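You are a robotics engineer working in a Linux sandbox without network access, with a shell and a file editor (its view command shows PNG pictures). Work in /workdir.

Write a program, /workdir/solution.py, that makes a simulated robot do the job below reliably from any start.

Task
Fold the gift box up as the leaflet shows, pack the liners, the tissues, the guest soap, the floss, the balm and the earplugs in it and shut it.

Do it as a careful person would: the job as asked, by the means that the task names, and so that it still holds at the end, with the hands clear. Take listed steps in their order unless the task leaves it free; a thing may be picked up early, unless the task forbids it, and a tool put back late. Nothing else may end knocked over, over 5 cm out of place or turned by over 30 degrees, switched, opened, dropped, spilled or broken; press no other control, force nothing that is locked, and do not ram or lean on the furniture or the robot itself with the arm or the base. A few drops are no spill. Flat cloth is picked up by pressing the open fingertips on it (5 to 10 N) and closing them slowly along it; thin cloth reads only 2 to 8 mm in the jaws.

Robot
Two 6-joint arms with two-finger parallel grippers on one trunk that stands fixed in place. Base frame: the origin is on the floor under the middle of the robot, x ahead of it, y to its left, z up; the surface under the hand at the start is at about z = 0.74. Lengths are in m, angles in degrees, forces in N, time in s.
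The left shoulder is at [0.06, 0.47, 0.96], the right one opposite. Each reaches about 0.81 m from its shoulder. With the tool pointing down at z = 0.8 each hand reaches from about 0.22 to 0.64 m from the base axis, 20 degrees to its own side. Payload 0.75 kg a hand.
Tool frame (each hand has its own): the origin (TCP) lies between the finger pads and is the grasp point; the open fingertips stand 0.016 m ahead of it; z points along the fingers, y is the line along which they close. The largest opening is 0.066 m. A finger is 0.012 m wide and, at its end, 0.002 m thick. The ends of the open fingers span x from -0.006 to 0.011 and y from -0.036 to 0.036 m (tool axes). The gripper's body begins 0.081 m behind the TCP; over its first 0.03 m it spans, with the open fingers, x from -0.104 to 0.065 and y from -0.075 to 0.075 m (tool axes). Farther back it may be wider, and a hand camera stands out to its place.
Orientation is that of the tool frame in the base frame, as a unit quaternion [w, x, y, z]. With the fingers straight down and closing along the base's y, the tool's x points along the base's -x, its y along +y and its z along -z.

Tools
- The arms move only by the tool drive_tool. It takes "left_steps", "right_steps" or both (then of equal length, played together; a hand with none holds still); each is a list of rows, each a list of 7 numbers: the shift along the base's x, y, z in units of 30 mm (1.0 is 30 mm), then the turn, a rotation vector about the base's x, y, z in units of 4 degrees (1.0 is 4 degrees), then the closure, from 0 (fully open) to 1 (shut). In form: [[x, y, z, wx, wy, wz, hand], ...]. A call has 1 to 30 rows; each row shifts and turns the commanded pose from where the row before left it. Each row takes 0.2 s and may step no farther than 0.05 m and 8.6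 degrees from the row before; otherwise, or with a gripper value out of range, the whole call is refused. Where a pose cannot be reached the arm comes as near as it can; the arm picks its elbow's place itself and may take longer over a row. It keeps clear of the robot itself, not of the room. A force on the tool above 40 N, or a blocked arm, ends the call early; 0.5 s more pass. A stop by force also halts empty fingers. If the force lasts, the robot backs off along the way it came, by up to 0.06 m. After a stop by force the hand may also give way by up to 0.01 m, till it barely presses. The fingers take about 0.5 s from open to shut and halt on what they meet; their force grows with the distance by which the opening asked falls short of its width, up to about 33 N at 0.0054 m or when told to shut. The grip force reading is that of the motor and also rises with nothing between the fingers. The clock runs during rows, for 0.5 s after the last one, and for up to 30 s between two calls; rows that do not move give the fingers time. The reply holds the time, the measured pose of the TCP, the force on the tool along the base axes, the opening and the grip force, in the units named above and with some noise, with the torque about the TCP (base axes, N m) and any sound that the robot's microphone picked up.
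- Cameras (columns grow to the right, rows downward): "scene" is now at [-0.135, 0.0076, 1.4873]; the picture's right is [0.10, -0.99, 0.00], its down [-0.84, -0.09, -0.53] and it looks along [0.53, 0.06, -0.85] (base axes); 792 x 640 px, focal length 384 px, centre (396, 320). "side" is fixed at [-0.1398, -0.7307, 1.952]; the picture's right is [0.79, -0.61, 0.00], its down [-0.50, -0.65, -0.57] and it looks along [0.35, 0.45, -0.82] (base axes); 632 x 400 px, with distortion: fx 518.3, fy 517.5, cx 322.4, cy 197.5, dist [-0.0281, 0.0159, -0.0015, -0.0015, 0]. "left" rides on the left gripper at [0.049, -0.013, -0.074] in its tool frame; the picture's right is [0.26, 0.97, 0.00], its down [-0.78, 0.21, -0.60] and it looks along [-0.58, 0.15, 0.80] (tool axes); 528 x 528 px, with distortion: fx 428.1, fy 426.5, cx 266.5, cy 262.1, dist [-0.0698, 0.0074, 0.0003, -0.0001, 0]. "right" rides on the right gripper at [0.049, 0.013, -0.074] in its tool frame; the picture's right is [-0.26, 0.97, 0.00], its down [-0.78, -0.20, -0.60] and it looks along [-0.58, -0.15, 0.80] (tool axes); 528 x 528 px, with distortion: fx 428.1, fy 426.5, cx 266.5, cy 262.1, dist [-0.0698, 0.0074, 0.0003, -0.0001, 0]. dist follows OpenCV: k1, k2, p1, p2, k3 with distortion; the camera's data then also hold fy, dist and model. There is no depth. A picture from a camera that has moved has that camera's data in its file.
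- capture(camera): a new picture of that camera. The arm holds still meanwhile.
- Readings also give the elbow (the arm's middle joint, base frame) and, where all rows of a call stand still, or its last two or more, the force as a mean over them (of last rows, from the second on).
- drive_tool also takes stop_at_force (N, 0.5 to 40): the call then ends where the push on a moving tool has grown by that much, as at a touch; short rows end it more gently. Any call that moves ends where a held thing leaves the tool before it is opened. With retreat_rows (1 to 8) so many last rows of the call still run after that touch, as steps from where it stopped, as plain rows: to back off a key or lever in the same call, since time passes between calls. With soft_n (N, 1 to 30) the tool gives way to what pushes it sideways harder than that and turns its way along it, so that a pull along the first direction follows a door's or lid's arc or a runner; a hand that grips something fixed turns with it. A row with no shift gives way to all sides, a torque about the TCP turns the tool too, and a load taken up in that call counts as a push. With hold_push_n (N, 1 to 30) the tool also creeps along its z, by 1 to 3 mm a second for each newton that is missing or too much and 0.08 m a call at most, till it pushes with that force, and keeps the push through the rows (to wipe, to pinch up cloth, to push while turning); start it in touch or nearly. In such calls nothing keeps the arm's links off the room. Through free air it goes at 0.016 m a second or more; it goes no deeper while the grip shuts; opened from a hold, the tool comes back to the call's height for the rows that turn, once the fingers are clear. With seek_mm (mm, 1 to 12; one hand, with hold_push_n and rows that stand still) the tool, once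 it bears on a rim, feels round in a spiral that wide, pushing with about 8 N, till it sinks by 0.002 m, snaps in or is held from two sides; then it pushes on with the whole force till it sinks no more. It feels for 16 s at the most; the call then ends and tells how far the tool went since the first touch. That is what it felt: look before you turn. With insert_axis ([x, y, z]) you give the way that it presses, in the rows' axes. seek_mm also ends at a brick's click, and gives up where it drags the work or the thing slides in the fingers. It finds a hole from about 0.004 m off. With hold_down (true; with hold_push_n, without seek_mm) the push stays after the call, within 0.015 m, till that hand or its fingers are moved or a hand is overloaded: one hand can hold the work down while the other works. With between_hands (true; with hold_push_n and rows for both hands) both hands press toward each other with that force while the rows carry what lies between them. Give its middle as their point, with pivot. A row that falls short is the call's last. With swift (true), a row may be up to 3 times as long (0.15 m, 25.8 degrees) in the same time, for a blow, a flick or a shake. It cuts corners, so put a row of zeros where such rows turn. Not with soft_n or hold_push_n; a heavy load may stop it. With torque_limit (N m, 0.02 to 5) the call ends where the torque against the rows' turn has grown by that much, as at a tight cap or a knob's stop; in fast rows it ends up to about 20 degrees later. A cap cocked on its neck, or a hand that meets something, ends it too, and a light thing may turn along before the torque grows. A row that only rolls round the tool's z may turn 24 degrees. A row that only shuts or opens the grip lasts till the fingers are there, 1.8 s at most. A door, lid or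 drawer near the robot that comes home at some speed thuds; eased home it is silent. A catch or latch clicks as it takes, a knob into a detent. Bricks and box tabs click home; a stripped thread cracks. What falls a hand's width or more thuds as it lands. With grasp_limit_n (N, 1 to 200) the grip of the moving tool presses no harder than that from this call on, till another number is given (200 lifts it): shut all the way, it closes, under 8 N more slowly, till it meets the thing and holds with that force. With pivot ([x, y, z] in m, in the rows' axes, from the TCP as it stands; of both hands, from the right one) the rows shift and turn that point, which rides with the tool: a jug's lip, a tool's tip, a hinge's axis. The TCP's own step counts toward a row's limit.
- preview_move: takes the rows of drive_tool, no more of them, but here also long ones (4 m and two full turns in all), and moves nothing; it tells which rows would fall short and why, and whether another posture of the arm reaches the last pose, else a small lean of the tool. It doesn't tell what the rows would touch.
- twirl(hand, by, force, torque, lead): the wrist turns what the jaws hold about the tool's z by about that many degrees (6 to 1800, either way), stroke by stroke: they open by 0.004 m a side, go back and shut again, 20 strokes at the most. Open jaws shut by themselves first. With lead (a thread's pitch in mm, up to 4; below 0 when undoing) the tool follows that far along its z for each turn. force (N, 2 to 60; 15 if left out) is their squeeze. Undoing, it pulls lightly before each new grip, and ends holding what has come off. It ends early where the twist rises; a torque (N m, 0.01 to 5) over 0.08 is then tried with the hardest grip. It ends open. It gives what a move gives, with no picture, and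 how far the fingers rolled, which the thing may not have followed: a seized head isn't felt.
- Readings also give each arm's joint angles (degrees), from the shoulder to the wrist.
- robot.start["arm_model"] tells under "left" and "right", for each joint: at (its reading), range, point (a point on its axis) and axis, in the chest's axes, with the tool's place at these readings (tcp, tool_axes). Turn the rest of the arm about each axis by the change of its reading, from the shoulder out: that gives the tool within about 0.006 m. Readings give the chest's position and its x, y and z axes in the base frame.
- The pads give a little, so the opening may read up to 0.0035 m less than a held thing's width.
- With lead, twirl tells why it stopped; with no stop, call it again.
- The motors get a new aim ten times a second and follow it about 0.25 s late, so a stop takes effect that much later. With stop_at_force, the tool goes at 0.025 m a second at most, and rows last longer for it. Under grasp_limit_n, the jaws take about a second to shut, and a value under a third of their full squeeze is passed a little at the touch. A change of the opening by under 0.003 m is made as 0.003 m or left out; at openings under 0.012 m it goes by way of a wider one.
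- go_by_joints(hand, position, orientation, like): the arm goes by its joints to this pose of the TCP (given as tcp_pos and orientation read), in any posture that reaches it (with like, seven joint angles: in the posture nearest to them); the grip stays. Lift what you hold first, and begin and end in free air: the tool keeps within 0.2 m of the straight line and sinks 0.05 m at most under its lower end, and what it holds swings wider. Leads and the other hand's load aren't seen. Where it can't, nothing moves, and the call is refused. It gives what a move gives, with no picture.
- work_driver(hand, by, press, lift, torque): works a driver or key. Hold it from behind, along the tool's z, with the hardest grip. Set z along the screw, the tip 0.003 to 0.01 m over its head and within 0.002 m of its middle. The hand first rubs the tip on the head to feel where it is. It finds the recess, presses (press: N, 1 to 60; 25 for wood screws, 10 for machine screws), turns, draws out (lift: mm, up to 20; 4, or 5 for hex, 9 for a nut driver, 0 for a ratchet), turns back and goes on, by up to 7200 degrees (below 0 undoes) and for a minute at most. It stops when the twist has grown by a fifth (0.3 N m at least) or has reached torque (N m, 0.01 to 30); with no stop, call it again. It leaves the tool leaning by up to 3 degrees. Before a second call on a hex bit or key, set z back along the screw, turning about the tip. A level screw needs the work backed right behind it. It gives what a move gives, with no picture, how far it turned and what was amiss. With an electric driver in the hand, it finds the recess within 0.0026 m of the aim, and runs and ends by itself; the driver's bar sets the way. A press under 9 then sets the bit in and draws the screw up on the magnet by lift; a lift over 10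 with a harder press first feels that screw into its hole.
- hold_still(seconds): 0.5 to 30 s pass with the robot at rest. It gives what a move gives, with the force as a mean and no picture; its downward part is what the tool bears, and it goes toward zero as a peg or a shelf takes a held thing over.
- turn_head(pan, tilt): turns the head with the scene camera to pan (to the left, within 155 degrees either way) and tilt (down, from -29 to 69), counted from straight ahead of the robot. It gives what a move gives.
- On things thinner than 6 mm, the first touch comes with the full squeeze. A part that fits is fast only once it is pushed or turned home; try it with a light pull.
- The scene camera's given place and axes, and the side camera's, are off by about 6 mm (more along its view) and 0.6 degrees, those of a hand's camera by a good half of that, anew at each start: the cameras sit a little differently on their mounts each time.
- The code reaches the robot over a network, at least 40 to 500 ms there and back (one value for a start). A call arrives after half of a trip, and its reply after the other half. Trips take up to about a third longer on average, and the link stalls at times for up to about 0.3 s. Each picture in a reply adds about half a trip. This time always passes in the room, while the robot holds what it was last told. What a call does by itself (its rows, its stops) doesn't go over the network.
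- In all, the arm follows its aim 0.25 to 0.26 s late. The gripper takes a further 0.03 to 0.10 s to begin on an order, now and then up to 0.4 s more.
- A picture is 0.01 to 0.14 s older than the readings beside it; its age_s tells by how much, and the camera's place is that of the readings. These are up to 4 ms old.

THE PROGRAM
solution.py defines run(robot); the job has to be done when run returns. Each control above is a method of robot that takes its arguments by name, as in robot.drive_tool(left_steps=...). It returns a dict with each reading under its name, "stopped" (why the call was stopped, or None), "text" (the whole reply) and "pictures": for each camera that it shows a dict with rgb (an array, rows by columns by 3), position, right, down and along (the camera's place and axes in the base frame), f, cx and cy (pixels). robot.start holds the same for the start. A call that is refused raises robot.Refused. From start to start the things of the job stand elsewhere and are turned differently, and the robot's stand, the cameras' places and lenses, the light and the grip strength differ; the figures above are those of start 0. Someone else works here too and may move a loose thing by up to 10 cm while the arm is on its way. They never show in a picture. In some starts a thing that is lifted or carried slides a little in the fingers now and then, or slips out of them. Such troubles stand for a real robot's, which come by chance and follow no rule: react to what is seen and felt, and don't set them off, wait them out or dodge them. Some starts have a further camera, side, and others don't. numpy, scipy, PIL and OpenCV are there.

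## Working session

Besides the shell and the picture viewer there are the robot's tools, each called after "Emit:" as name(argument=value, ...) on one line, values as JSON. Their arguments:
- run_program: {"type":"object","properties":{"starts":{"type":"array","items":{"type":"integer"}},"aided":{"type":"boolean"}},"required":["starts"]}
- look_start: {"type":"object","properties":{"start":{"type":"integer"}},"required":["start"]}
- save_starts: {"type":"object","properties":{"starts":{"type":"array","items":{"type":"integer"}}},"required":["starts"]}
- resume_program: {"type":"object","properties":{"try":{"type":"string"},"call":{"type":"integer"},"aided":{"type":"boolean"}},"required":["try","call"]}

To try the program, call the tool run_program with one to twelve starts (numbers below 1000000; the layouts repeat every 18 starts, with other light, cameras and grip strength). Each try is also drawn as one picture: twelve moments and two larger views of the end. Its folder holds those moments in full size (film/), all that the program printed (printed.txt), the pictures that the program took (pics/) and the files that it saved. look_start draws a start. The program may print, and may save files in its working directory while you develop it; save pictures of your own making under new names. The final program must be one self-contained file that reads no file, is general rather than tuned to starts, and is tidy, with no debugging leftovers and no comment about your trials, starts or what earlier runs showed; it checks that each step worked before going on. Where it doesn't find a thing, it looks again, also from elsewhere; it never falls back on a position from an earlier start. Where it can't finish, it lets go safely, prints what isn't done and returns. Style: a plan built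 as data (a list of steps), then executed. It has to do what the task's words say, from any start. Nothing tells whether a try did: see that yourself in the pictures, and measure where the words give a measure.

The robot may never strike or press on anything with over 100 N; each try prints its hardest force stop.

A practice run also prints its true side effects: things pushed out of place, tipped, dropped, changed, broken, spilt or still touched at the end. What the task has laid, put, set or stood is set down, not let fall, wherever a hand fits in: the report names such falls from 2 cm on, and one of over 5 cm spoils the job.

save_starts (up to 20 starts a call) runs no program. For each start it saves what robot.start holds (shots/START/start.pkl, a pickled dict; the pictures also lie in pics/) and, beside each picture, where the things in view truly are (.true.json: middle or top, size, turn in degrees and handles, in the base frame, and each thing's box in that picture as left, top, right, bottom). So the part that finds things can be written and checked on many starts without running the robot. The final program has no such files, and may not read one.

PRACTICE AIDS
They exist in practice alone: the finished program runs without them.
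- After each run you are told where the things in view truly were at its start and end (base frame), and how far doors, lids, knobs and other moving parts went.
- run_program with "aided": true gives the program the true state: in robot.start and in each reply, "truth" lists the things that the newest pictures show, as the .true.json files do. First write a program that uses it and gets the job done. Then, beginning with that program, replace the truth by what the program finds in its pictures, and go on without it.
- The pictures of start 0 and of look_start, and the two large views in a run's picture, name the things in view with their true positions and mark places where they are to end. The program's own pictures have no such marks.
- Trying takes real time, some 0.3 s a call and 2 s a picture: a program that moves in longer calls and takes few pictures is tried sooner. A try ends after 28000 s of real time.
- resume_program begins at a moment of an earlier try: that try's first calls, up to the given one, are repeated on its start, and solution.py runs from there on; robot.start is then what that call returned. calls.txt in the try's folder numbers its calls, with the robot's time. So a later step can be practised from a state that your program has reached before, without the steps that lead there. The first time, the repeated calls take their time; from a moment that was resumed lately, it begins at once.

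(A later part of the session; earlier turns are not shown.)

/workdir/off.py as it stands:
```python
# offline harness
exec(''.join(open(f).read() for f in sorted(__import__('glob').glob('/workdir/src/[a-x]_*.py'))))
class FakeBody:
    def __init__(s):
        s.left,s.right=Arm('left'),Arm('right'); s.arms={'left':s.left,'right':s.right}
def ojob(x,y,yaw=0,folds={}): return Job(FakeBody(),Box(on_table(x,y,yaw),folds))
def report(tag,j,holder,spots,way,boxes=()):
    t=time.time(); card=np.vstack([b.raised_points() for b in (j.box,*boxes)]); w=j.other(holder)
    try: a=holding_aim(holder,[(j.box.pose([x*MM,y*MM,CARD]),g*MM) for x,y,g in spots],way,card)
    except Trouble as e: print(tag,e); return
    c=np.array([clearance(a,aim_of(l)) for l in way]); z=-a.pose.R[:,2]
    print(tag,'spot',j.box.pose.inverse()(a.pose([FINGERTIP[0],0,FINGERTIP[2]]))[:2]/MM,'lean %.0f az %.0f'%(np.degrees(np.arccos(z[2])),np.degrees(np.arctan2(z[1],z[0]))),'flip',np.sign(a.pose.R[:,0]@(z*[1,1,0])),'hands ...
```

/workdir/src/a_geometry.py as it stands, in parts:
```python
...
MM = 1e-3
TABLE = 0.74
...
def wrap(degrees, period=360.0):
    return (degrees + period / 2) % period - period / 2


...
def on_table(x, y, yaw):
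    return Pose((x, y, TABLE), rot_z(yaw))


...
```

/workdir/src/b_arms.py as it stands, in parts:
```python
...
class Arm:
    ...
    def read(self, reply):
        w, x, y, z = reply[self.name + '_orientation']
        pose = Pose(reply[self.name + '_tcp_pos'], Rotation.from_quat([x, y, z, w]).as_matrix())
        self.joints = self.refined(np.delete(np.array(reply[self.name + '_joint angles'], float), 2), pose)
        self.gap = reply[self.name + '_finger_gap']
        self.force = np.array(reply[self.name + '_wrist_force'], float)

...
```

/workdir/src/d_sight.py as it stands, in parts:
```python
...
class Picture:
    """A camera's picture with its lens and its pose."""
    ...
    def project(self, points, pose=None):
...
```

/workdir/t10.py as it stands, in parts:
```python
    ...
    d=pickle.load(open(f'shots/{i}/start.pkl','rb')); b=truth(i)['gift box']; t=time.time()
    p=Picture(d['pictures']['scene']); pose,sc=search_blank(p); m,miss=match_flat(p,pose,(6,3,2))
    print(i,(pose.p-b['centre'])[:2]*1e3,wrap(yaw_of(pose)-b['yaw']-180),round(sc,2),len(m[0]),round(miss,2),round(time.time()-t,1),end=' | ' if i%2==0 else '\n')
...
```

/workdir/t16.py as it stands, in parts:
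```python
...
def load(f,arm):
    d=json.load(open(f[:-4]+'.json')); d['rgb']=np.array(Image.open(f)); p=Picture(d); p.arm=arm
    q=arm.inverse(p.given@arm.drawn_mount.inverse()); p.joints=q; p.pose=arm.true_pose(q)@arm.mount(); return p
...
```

View /workdir/v/a.png

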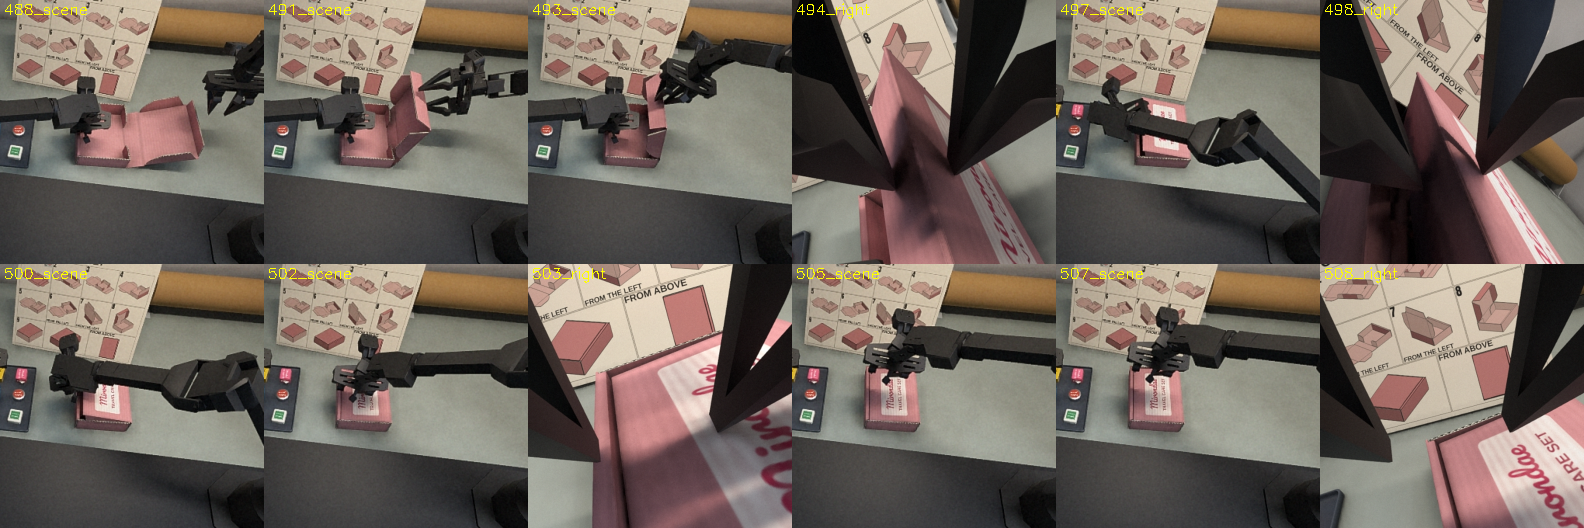

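```bash
cd /workdir; cat t10.py; ls shots shots/0 shots/0/pics; cat > t28.py <<'E'
exec(open('off.py').read())
import json,glob
tiles=[]
for n in range(18):
    S=pickle.load(open(f'shots/{n}/start.pkl','rb')); p=Picture(S['pictures']['scene'])
    xs,ys=np.arange(.80,.10,-.003),np.arange(.5,-.7,-.003)
    g=np.stack([*np.meshgrid(xs,ys,indexing='ij'),np.full((len(xs),len(ys)),TABLE)],-1); px=p.project(g).astype(np.float32)
    im=cv2.remap(p.rgb[...,::-1].astype(np.uint8).copy(),px[...,0],px[...,1],cv2.INTER_LINEAR)
    f=lambda x,y:(int((.5-y)/.003),int((.8-x)/.003))
    cv2.rectangle(im,f(.5,-.04),f(.17,-.54),(0,255,255),1); cv2.putText(im,str(n),(3,15),0,.6,(0,255,255),2); tiles.append(im)
    T=json.load(open(glob.glob(f'shots/{n}/pics/*scene.true.json')[0])); T=T if isinstance(T,list) else T.get('things',T)
    T={t['name']:t for t in T}
    tr=T.get('goods tray'); c=on_table(*tr['centre'][:2],tr['yaw'])(np.array([[a*tr['size'][0]/2,b*tr['size'][1]/2,0] for a,b in ((1,1),(1,-1),(-1,-1),(-1,1))]))
    c=c[np.argsort(c[:,1])]
    print(n,'tray',tr['yaw'],c[0,:2]/MM,c[1,:2]/MM,'goods',[(k[:4],*(np.array(T[k]['centre'][:2])/MM).astype(int).tolist(),int(wrap(T[k]['yaw'],180))) for k in ('liners','tissues','guest soap','floss','balm','earplugs') if k in T])
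print(T['liners'],T['floss'],T['guest soap'],T['earplugs'],T['balm'])
while len(tiles)%4: tiles.append(tiles[0]*0)
cv2.imwrite('v/a.png',np.vstack([np.hstack(tiles[i:i+4]) for i in range(0,len(tiles),4)]))
E
python3 t28.py
```

```text
exec(''.join(open(f'src/{n}.py').read() for n in('a_geometry','b_arms','c_box','d_sight')))
import pickle,json,glob,time
np.set_printoptions(precision=2,suppress=True,linewidth=200)
def truth(i):
    T={}
    for f in glob.glob(f'/workdir/shots/{i}/pics/*.true.json'):
        for t in json.load(open(f))['things']: T[t['name']]=t
    return T
if __name__=='__main__':
  for i in range(18):
    d=pickle.load(open(f'shots/{i}/start.pkl','rb')); b=truth(i)['gift box']; t=time.time()
    p=Picture(d['pictures']['scene']); pose,sc=search_blank(p); m,miss=match_flat(p,pose,(6,3,2))
    print(i,(pose.p-b['centre'])[:2]*1e3,wrap(yaw_of(pose)-b['yaw']-180),round(sc,2),len(m[0]),round(miss,2),round(time.time()-t,1),end=' | ' if i%2==0 else '\n')
  for st in('16','6','13'):
    D=pickle.load(open(f'runs/003_start{st}/calib.pkl','rb')); d=pickle.load(open(f'shots/{st}/start.pkl','rb')); blank,_=search_blank(Picture(d['pictures']['scene']))
    arms=[Arm('left'),Arm('right')]; views=[]; fing={}; t=time.time()
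    for arm in arms[::-1]:
        for e in [e for e in D['log'] if e['h']==arm.name][:8]:
            p=Picture(e['pic']); p.arm=arm; arm.read(e['r']); p.joints=arm.refined(arm.joints,p.given@arm.drawn_mount.inverse()); p.pose=arm.true_pose(p.joints)@arm.mount()
            n=sum(v[0].arm is arm for v in views)
            m,miss=match_flat(p,blank,(60,45,30,20,12,6,3,2) if n<2 else (25,12,6,3,2))
            if miss<.4: views.append((p,m)); blank,ms=calibrate(arms,views,blank,fing)
            else: print('bad',miss)
        pics=[v[0] for v in views if v[0].arm is arm]; fing[arm]=(pics[0],match_fingers(arm,pics))
    blank,ms=calibrate(arms,views,blank,fing); b=D['T']['gift box']
    print(st,(blank.p-b['centre'])[:2]*1e3,wrap(yaw_of(blank)-b['yaw']-180),np.array(ms),time.time()-t); print(arms[0].errors,arms[1].errors,[np.median(np.abs(edge_misses(fing[a][0],a.mount(),fing[a][1]))) for a in arms])
shots:
0
1
10
11
12
13
14
15
16
17
2
3
4
5
6
7
8
9

shots/0:
pics
start.pkl

shots/0/pics:
000_left.json
000_left.png
000_left.true.json
000_right.json
000_right.png
000_right.true.json
000_scene.json
000_scene.png
000_scene.true.json
000_side.json
000_side.png
000_side.true.json
0 tray -102.0 [518.6  44.9] [274.1  96.8] goods [('line', 345, 209, -12), ('tiss', 406, 116, -8), ('gues', 329, 133, -16), ('flos', 498, 176, 73), ('balm', 422, 192, 88), ('earp', 482, 100, -10)]
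1 tray -45.0 [350.7  51.5] [230.5 171.7] goods [('line', 297, 171, 45), ('tiss', 406, 172, 49), ('gues', 352, 117, 41), ('flos', 406, 282, -50), ('balm', 350, 227, -35), ('earp', 461, 228, 47)]
2 tray -173.0 [349.9 -10.4] [518.6  10.3] goods [('line', 449, 205, -83), ('tiss', 380, 118, -79), ('gues', 372, 197, -87), ('flos', 467, 50, 2), ('balm', 458, 128, 17), ('earp', 389, 42, -81)]
3 tray -103.0 [521.7  -7.9] [278.1  48.3] goods [('line', 352, 158, -13), ('tiss', 410, 65, -9), ('gues', 335, 82, -17), ('flos', 504, 124, 72), ('balm', 428, 140, 87), ('earp', 487, 48, -11)]
4 tray 170.0 [425.   96.1] [257.6 125.7] goods [('line', 413, 304, 80), ('tiss', 324, 240, 84), ('gues', 338, 317, 76), ('flos', 388, 151, -15), ('balm', 401, 227, 0), ('earp', 312, 164, 82)]
5 tray 77.0 [498.7 176.1] [255.1 232.3] goods [('line', 464, 232, -13), ('tiss', 404, 325, -9), ('gues', 480, 308, -17), ('flos', 311, 266, 72), ('balm', 387, 249, 87), ('earp', 328, 342, -11)]
6 tray 169.0 [527.6  89.1] [360.7 121.5] goods [('line', 520, 298, 79), ('tiss', 430, 234, 83), ('gues', 444, 312, 75), ('flos', 492, 144, -16), ('balm', 506, 221, -1), ('earp', 414, 158, 81)]
7 tray -96.0 [545.4   4.4] [296.8  30.5] goods [('line', 356, 149, -6), ('tiss', 425, 63, -2), ('gues', 347, 72, -10), ('flos', 511, 132, 79), ('balm', 434, 140, -86), ('earp', 503, 55, -4)]
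8 tray -87.0 [329.6 118.6] [579.3 131.7] goods [('line', 371, 245, 3), ('tiss', 453, 171, 7), ('gues', 374, 167, -1), ('flos', 526, 252, 88), ('balm', 449, 249, -77), ('earp', 530, 173, 5)]
9 tray 165.0 [420.8 -34.7] [256.5   9.3] goods [('line', 429, 173, 75), ('tiss', 333, 117, 79), ('gues', 353, 194, 71), ('flos', 389, 23, -20), ('balm', 408, 98, -5), ('earp', 313, 42, 77)]
10 tray -88.0 [264.    3.7] [513.9  12.4] goods [('line', 307, 130, 2), ('tiss', 387, 54, 6), ('gues', 309, 52, -2), ('flos', 463, 134, 87), ('balm', 385, 132, -78), ('earp', 465, 56, 4)]
11 tray 5.0 [353.2  35.1] [522.6  49.9] goods [('line', 395, 85, -85), ('tiss', 466, 171, -81), ('gues', 472, 93, -89), ('flos', 381, 241, 0), ('balm', 388, 163, 15), ('earp', 459, 248, -83)]Traceback (most recent call last):
  File "/workdir/t28.py", line 13, in <module>
    tr=T.get('goods tray'); c=on_table(*tr['centre'][:2],tr['yaw'])(np.array([[a*tr['size'][0]/2,b*tr['size'][1]/2,0] for a,b in ((1,1),(1,-1),(-1,-1),(-1,1))]))
                                        ~~^^^^^^^^^^
TypeError: 'NoneType' object is not subscriptable
```

View /workdir/v/a.png

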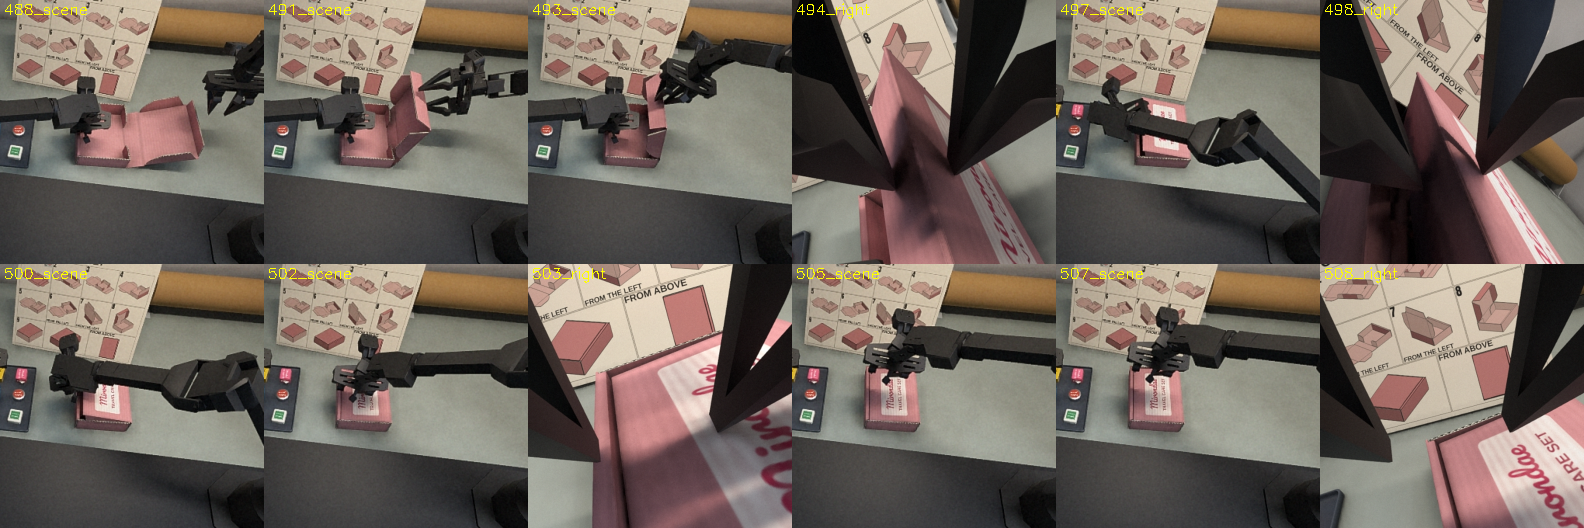

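```bash
cd /workdir; python3 - <<'E'
s=open('t28.py').read()
s=s.replace("""    T=json.load(open(glob.glob(f'shots/{n}/pics/*scene.true.json')[0])); T=T if isinstance(T,list) else T.get('things',T)
    T={t['name']:t for t in T}
""","""    T={t['name']:t for f in glob.glob(f'shots/{n}/pics/*.true.json') for t in json.load(open(f))['things']}
    if n<12 or 'goods tray' not in T: continue
""")
open('t28.py','w').write(s)
E
python3 t28.py
```

```text
13 tray -96.0 [522.4  21.4] [273.8  47.5] goods [('line', 334, 166, -6), ('tiss', 403, 80, -2), ('gues', 325, 88, -10), ('flos', 489, 149, 79), ('balm', 410, 157, -86), ('earp', 481, 72, -4)]
14 tray -155.0 [355.8   8.8] [509.9  80.6] goods [('line', 383, 246, -65), ('tiss', 344, 141, -61), ('gues', 312, 213, -69), ('flos', 449, 104, 20), ('balm', 416, 174, 35), ('earp', 378, 70, -63)]
15 tray -173.0 [409.9 104.6] [578.6 125.3] goods [('line', 508, 321, -83), ('tiss', 441, 234, -79), ('gues', 431, 312, -87), ('flos', 528, 166, 2), ('balm', 518, 244, 17), ('earp', 450, 157, -81)]
16 tray 92.0 [245.   83.7] [494.9  92.4] goods [('line', 446, 136, 2), ('tiss', 365, 212, 6), ('gues', 444, 214, -2), ('flos', 290, 132, 87), ('balm', 368, 134, -78), ('earp', 288, 210, 4)]
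17 tray -69.0 [338.8 -32.2] [572.2  57.4] goods [('line', 338, 100, 21), ('tiss', 439, 56, 25), ('gues', 366, 28, 17), ('flos', 484, 156, -74), ('balm', 410, 128, -59), ('earp', 512, 84, 23)]
{'name': 'liners', 'centre': [0.338, 0.1, 0.757], 'size': [0.046, 0.035, 0.025], 'yaw': 21.0, 'tilt': 0, 'foot_top_z': [0.744, 0.769], 'box': [230, -6, 280, 67]} {'name': 'floss', 'centre': [0.484, 0.156, 0.752], 'size': [0.04, 0.044, 0.017], 'yaw': -74.0, 'tilt': 0, 'foot_top_z': [0.744, 0.761], 'box': [251, 181, 293, 225]} {'name': 'guest soap', 'centre': [0.366, 0.028, 0.754], 'size': [0.05, 0.036, 0.02], 'yaw': 17.0, 'tilt': 0, 'foot_top_z': [0.744, 0.764], 'box': [125, 3, 187, 77]} {'name': 'earplugs', 'centre': [0.512, 0.084, 0.756], 'size': [0.048, 0.034, 0.024], 'yaw': 23.0, 'tilt': 0, 'foot_top_z': [0.744, 0.768], 'box': [168, 182, 216, 239]} {'name': 'balm', 'centre': [0.411, 0.128, 0.753], 'size': [0.041, 0.041, 0.019], 'yaw': -59.0, 'tilt': 0, 'foot_top_z': [0.744, 0.763], 'box': [241, 101, 289, 152]}
```

View /workdir/v/a.png

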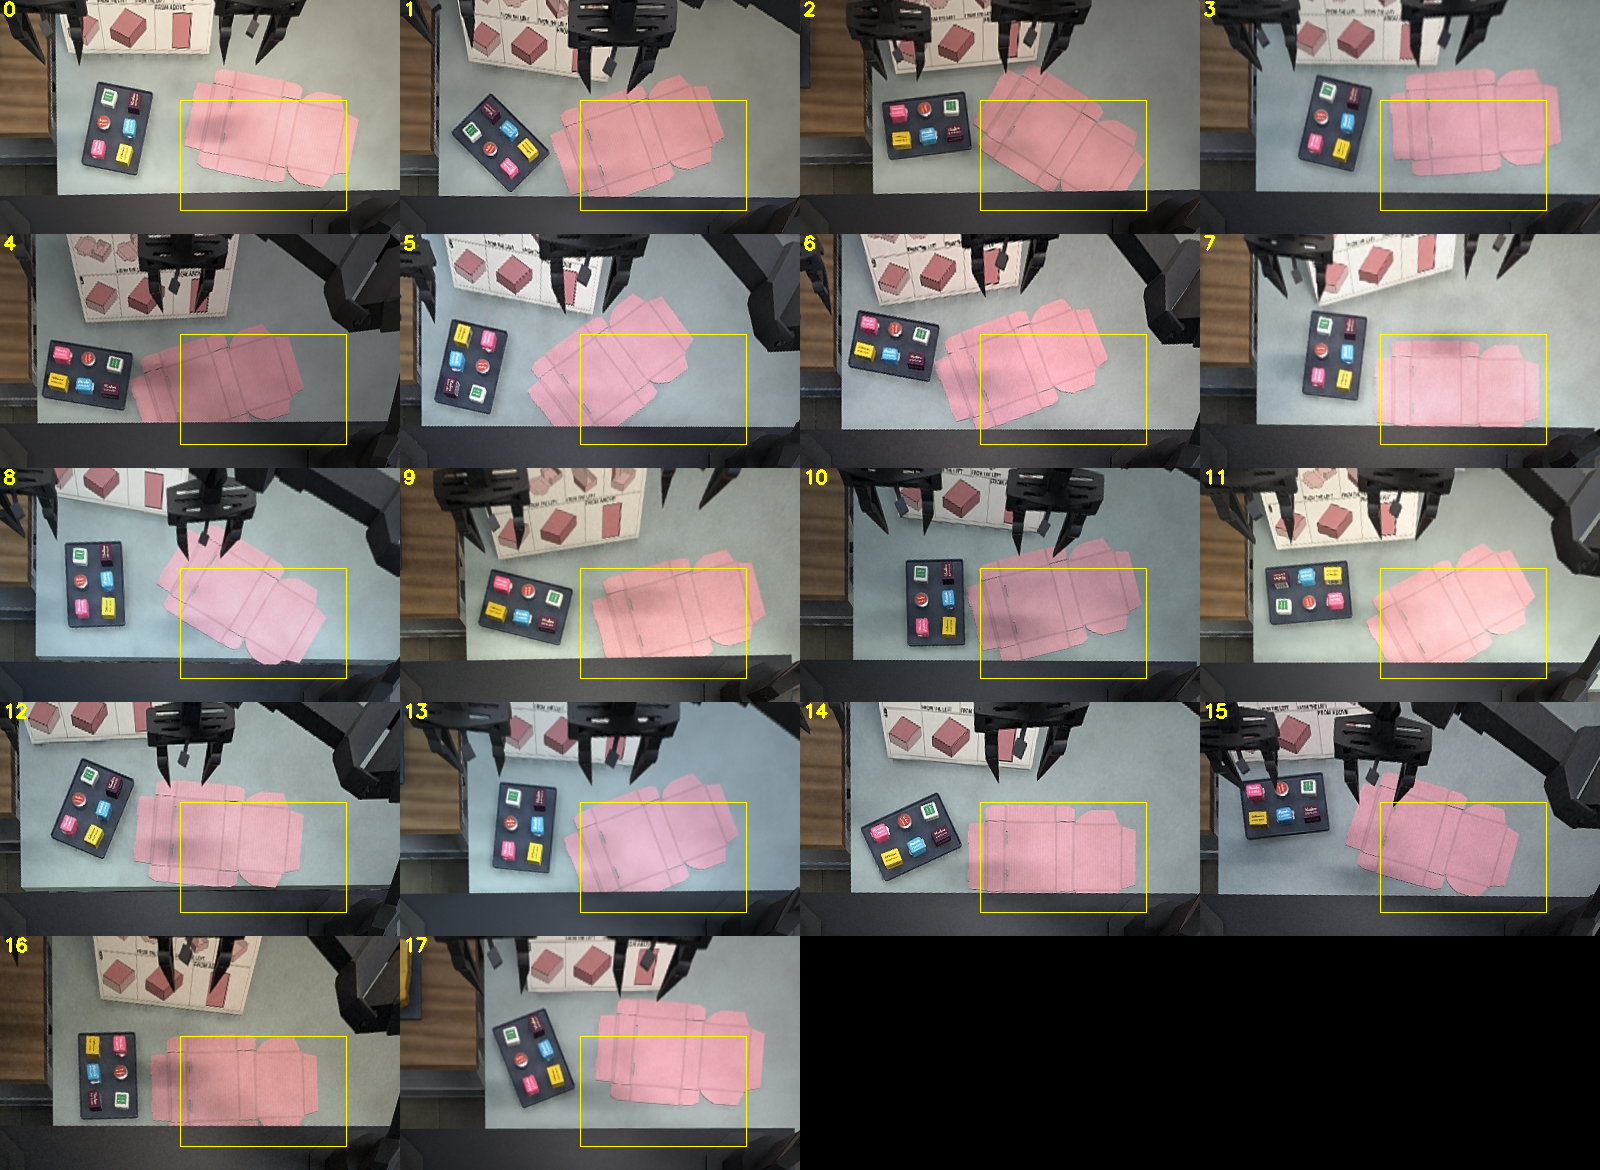

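```bash
cd /workdir; for r in 015 021 036 040 067 071 073; do echo "== $r"; f=$(ls -d runs/${r}_*|head -1); sed -n '/^def run(robot)/,$p' $f/solution.py; done; cat runs/040_start16/log.txt | cut -c1-220; cat runs/067_start16/log.txt | cut -c1-220
```

```text
== 015
def run(robot):
    body,S=restore(robot,'006_start16/cal'); box=Box(S['blank']); R=body.right; L=body.left
    def st(tag):
        log(tag,'L',(L.pose.p-L.aim.pose.p)/MM,L.force,'R',(R.pose.p-R.aim.pose.p)/MM,R.force)
    A=on_table(0.325,-0.235,0)
    spots={L:np.array([0,.150,CARD]),R:np.array([0,-.17,CARD])}
    Rs={a:reaching_axes(a,A(spots[a]),15) for a in spots}
    body.move({a:press(body,a,box.pose(spots[a]),8,Rs[a]) for a in spots}); st('press')
    body.move({a:[fingertip_at(A(spots[a]),Rs[a],push=-UP*8+4*unit(A.p-box.pose.p)),fingertip_at(A(spots[a]),Rs[a],push=-UP*8)] for a in spots},step=.008); st('drag')
    body.move({a:[(a.aim.pushing((0,0,0)).shifted(UP*.01),.005),a.aim.pushing((0,0,0)).shifted(UP*.1)] for a in spots})
    box=true_box(body,box); save(body,'A',box=box)
    body.move({L:press(body,L,box.pose([0,.06,CARD]),14)}); st('hold'); log(L.joints)
    box=true_box(body,box)
    s=1; out=box.pose.R[:,0]*s; Rm=hand_axes(box.pose.R[:,0],out*8); g=.045
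    def edge(a,r=50.5,N=0,T=0,y=.055,D=0):
        c,n=np.cos(np.radians(a)),np.sin(np.radians(a)); rad=out*c+UP*n; tan=-out*n+UP*c
        return fingertip_at(box.pose([s*.1015,y,CARD/2])+rad*r*MM-tan*CARD/2,Rm,s,g,-rad*N+tan*T-UP*D)
    body.move({R:[edge(0,58).shifted(UP*.08),(edge(0,58).shifted(UP*.01),.02),(edge(0,58,D=4),.004),(edge(0,N=3,D=4),.003),edge(0,N=10,D=4)]}); st('push'); log(R.joints)
    for a0 in (0,20,40):
        body.move({R:[edge(a,N=10,T=min(a/16,1)*4.5) for a in np.arange(a0,a0+20.1,2.5)]}); st('lift'); true_box(body,box,('right',))
    body.move({R:[edge(60,N=5),edge(50,N=2),edge(45,56)]},step=.004); st('rel'); box=true_box(body,box,('scene',))
    save(body,'lifted',box=box)
== 021
def run(robot):
    j=resume(robot,'020_start16/side'); L,R=j.left,j.right
    j.release(L); j.see('start')
    j.drag(on_table(.395,-.23,0),{L:np.array([0,.15,CARD]),R:np.array([0,-.17,CARD])}); j.see('B')
    j.hold(L,.03,.065); j.see('held'); j.save('B')
    j.cams=('right',); j.pry_side(-1); j.cams=('scene','right'); j.see('set')
    if j.box.folds['side-']>4: j.fold_side(-1); j.see('side'); j.save('sides')
== 036
def run(robot):
    j=resume(robot,'026_start16/sides'); L,R=j.left,j.right
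    j.cams=('scene','right')
    def sway(s,force,peak=147):
        crease=Crease(j.box,'side'+SIGN[s],-.0)
        def at(angle,f=4.5):
            Rm=hand_axes(j.box.pose.R[:,0],crease.out*14)
            return fingertip_at(crease.outside(angle,SIDE_WIDTH-9*MM),Rm,s,.02,f*crease.tangent(angle))
        return [at(62,0).shifted(UP*.03),at(62,0)]+[at(a) for a in span(70,peak,8)]+[at(peak,force)]*4, [at(peak)]+[at(a,0) for a in span(peak,62,15)]+[at(62,0).shifted(UP*.07)]
    s=1
    j.hold(L,[(-40,102,60),(-55,158,60)],sway(s,10)[0])
    for force,wait in ((8,0.5),(8,28),(22,28)):
        a,b=sway(s,force); j.work(R,a); j.body.take(j.body.robot.hold_still(seconds=wait)); j.note('force %d wait %d'%(force,wait)); j.against(R,b); j.see('set')
    j.body.take(j.body.robot.hold_still(seconds=28)); j.see('later')
    j.save('plus')
== 040
def run(robot):
    j=resume(robot,'038_start16/sides'); L,R=j.left,j.right
    j.cams=('scene',); j.box=j.box.changed({'side-':60,'front ear+':-10})
    j.hold(R,[(0,-20,60)],[L.aim]); j.slide(R,on_table(.385,-.222,0)); j.stand_off(R); j.see('B')
    j.hold(L,[(40,102,60),(55,158,60)],j.side_way(-1)); j.work(R,j.side_way(-1)); j.see('side'); j.stand_off(L,R)
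    j.hold(R,[(0,-20,60)],[L.aim]); j.slide(R,on_table(.36,-.22,0)); j.stand_off(R); j.see('E'); j.save('sides')
    for s in (1,-1):
        j.hold(L,[(-s*20,55,60),(-s*30,102,60)],j.ear_way('back',s)); j.work(R,j.ear_way('back',s)); j.see('ear'); j.stand_off(L,R)
    for s in (1,-1):
        j.hold(L,[(-s*55,158,60),(-s*72,165,35)],j.ear_way('front',s)); j.work(R,j.ear_way('front',s)); j.see('ear'); j.stand_off(L,R)
    j.see('all'); j.save('ears')
    a,b=j.tilt_ways(R,'front',1,-.01); cr=Crease(j.box,'front')
    boxes=[Box(about(cr.origin,cr.axis,-t)@j.box.pose,{**j.box.folds,'front':t}) for t in (25,50,72)]
    j.hold(L,[(0,106,24)],a,boxes); j.work(R,a); j.stand_off(L); j.move({R:b}); j.see('tilt',('scene','right'))
    w=j.curl_way(); j.move({R:R.way_to(aim_of(w[0]),TABLE+.11)}); j.move({R:w}); j.see('curl',('scene','right')); j.save('curl')
== 067
def run(robot):
    j=resume(robot,'040_start16/sides'); L,R=j.left,j.right
    j.cams=('scene',); j.see('begin')
    for end in ('back','front'):
        for s in (1,-1): j.fold_ear(end,s)
    j.see('all'); j.save('ears')
    j.raise_front(); j.save('tilt')
    j.curl_top(); j.save('curl')
    j.bring(.335,-.13,[(0,-45,50),(0,-55,35)]); j.save('C')
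    j.lock_front(); j.save('locked')
    j.bring(.385,-.135); j.save('D')
== 071
def run(robot):
    j=resume(robot,'067_start16/C'); L,R=j.left,j.right
    j.cams=('scene',); j.see('begin'); j.box=j.box.changed({'front':20.8})
    j.lock_front(); j.save('locked')
    j.bring(.385,-.135); j.save('D')
== 073
def run(robot):
    j=resume(robot,'071_start16/D'); L,R=j.left,j.right
    j.cams=('scene',); j.see('begin')
    w=j.squeeze_way('back',-1); j.hold(L,[(0,20,50)],w)
    j.move({R:R.way_to(aim_of(w[0]),TABLE+.1)})
    for a,b in ((0,2),(2,9),(9,13),(13,16),(16,21),(21,40)):
        j.against(R,w[a:b],grasp_limit_n=15); j.note('%d'%b,('scene','right')); log('   tips',[j.box.pose.inverse()(tip(R,f))/MM for f in (-1,1)], R.aim.gap)
    j.stand_off(L,R); j.see(); j.save('D')
B call 211 box [ 383.8 -220.7] -0.2 tilt 0 {'back ear-': -0.9, 'back ear+': -10.5}
side call 216 box [ 384.3 -221.9] -0.2 tilt 0 {'front ear+': -10.3, 'side-': 86.2, 'back ear-': -11.7, 'side+': 87.0, 'front ear-': -11.6}
E call 224 box [ 358.  -216.7] 0.6 tilt 0 {'back ear-': -11.7, 'back ear+': -10.5}
saved sides at call 224
ear call 229 box [ 359. -219.] 0.5 tilt 0 {'back ear+': 77.1, 'front ear-': -11.6, 'side+': 78.9, 'side-': 85.9}
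ear call 236 box [ 356.8 -213. ] 0.6 tilt 0 {'back ear-': 66.6, 'front ear+': -10.3, 'side+': 78.9, 'side-': 82.5}
begin call 225 box [ 358.  -216.7] 0.6 tilt 0 {'back ear-': -11.7, 'back ear+': -10.5}
 call 234 box [ 359. -218.] 0.6 tilt 0 {'back ear+': 86.1, 'front ear-': -11.6, 'side-': 85.9, 'side+': 79.1, 'front ear+': -10.3}
 call 245 box [ 357.9 -215. ] 0.6 tilt 0 {'back ear-': 74.9, 'front ear+': -10.3, 'side-': 79.4, 'side+': 79.1}
 call 255 box [ 356.  -215.3] -0.1 tilt 0 {'front ear-': -11.5, 'front ear+': 86.1, 'side+': 78.7, 'side-': 79.4, 'back ear+': 86.0}
   CLOSE hands/deck [43  8] at [10  1] of 30
 call 267 box [ 356.2 -213.6] 0.3 tilt 0 {'front ear-': 85.6, 'front ear+': 85.9, 'side-': 73.7, 'side+': 78.7, 'back ear-': 74.8}
all call 270 box [ 353.9 -209.7] 0.6 tilt 0 {'back ear-': 74.8, 'back ear+': 85.9}
saved ears at call 270
   #274 drive_tool: the right upper arm leant on something, up to 19 N
 call 280 box [ 356.2 -209.1] 1.7 tilt 0 {'side+': 88.2, 'back ear+': 85.9, 'front ear+': 85.6, 'front': 30.9}
saved tilt at call 280
 call 284 box [ 355.8 -227.4] 2.2 tilt 0 {'inner': 1.0, 'rim': 56.1, 'front': 17.1, 'front ear-': 84.2, 'front ear+': 85.4, 'side-': 73.8, 'side+': 87.9}
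saved curl at call 286
 call 292 box [ 338.6 -137. ] 2.0 tilt 0 {'inner': 1.0, 'rim': 55.1}
saved C at call 292
 call 307 box [ 338.  -137.3] 2.3 tilt 0 {'rim': 56.8, 'back ear-': 74.8}
saved locked at call 307
 call 313 box [ 378.1 -134.9] 2.0 tilt 0 {'rim': 56.3, 'inner': 39.0, 'back ear-': 74.8}
saved D at call 313
```

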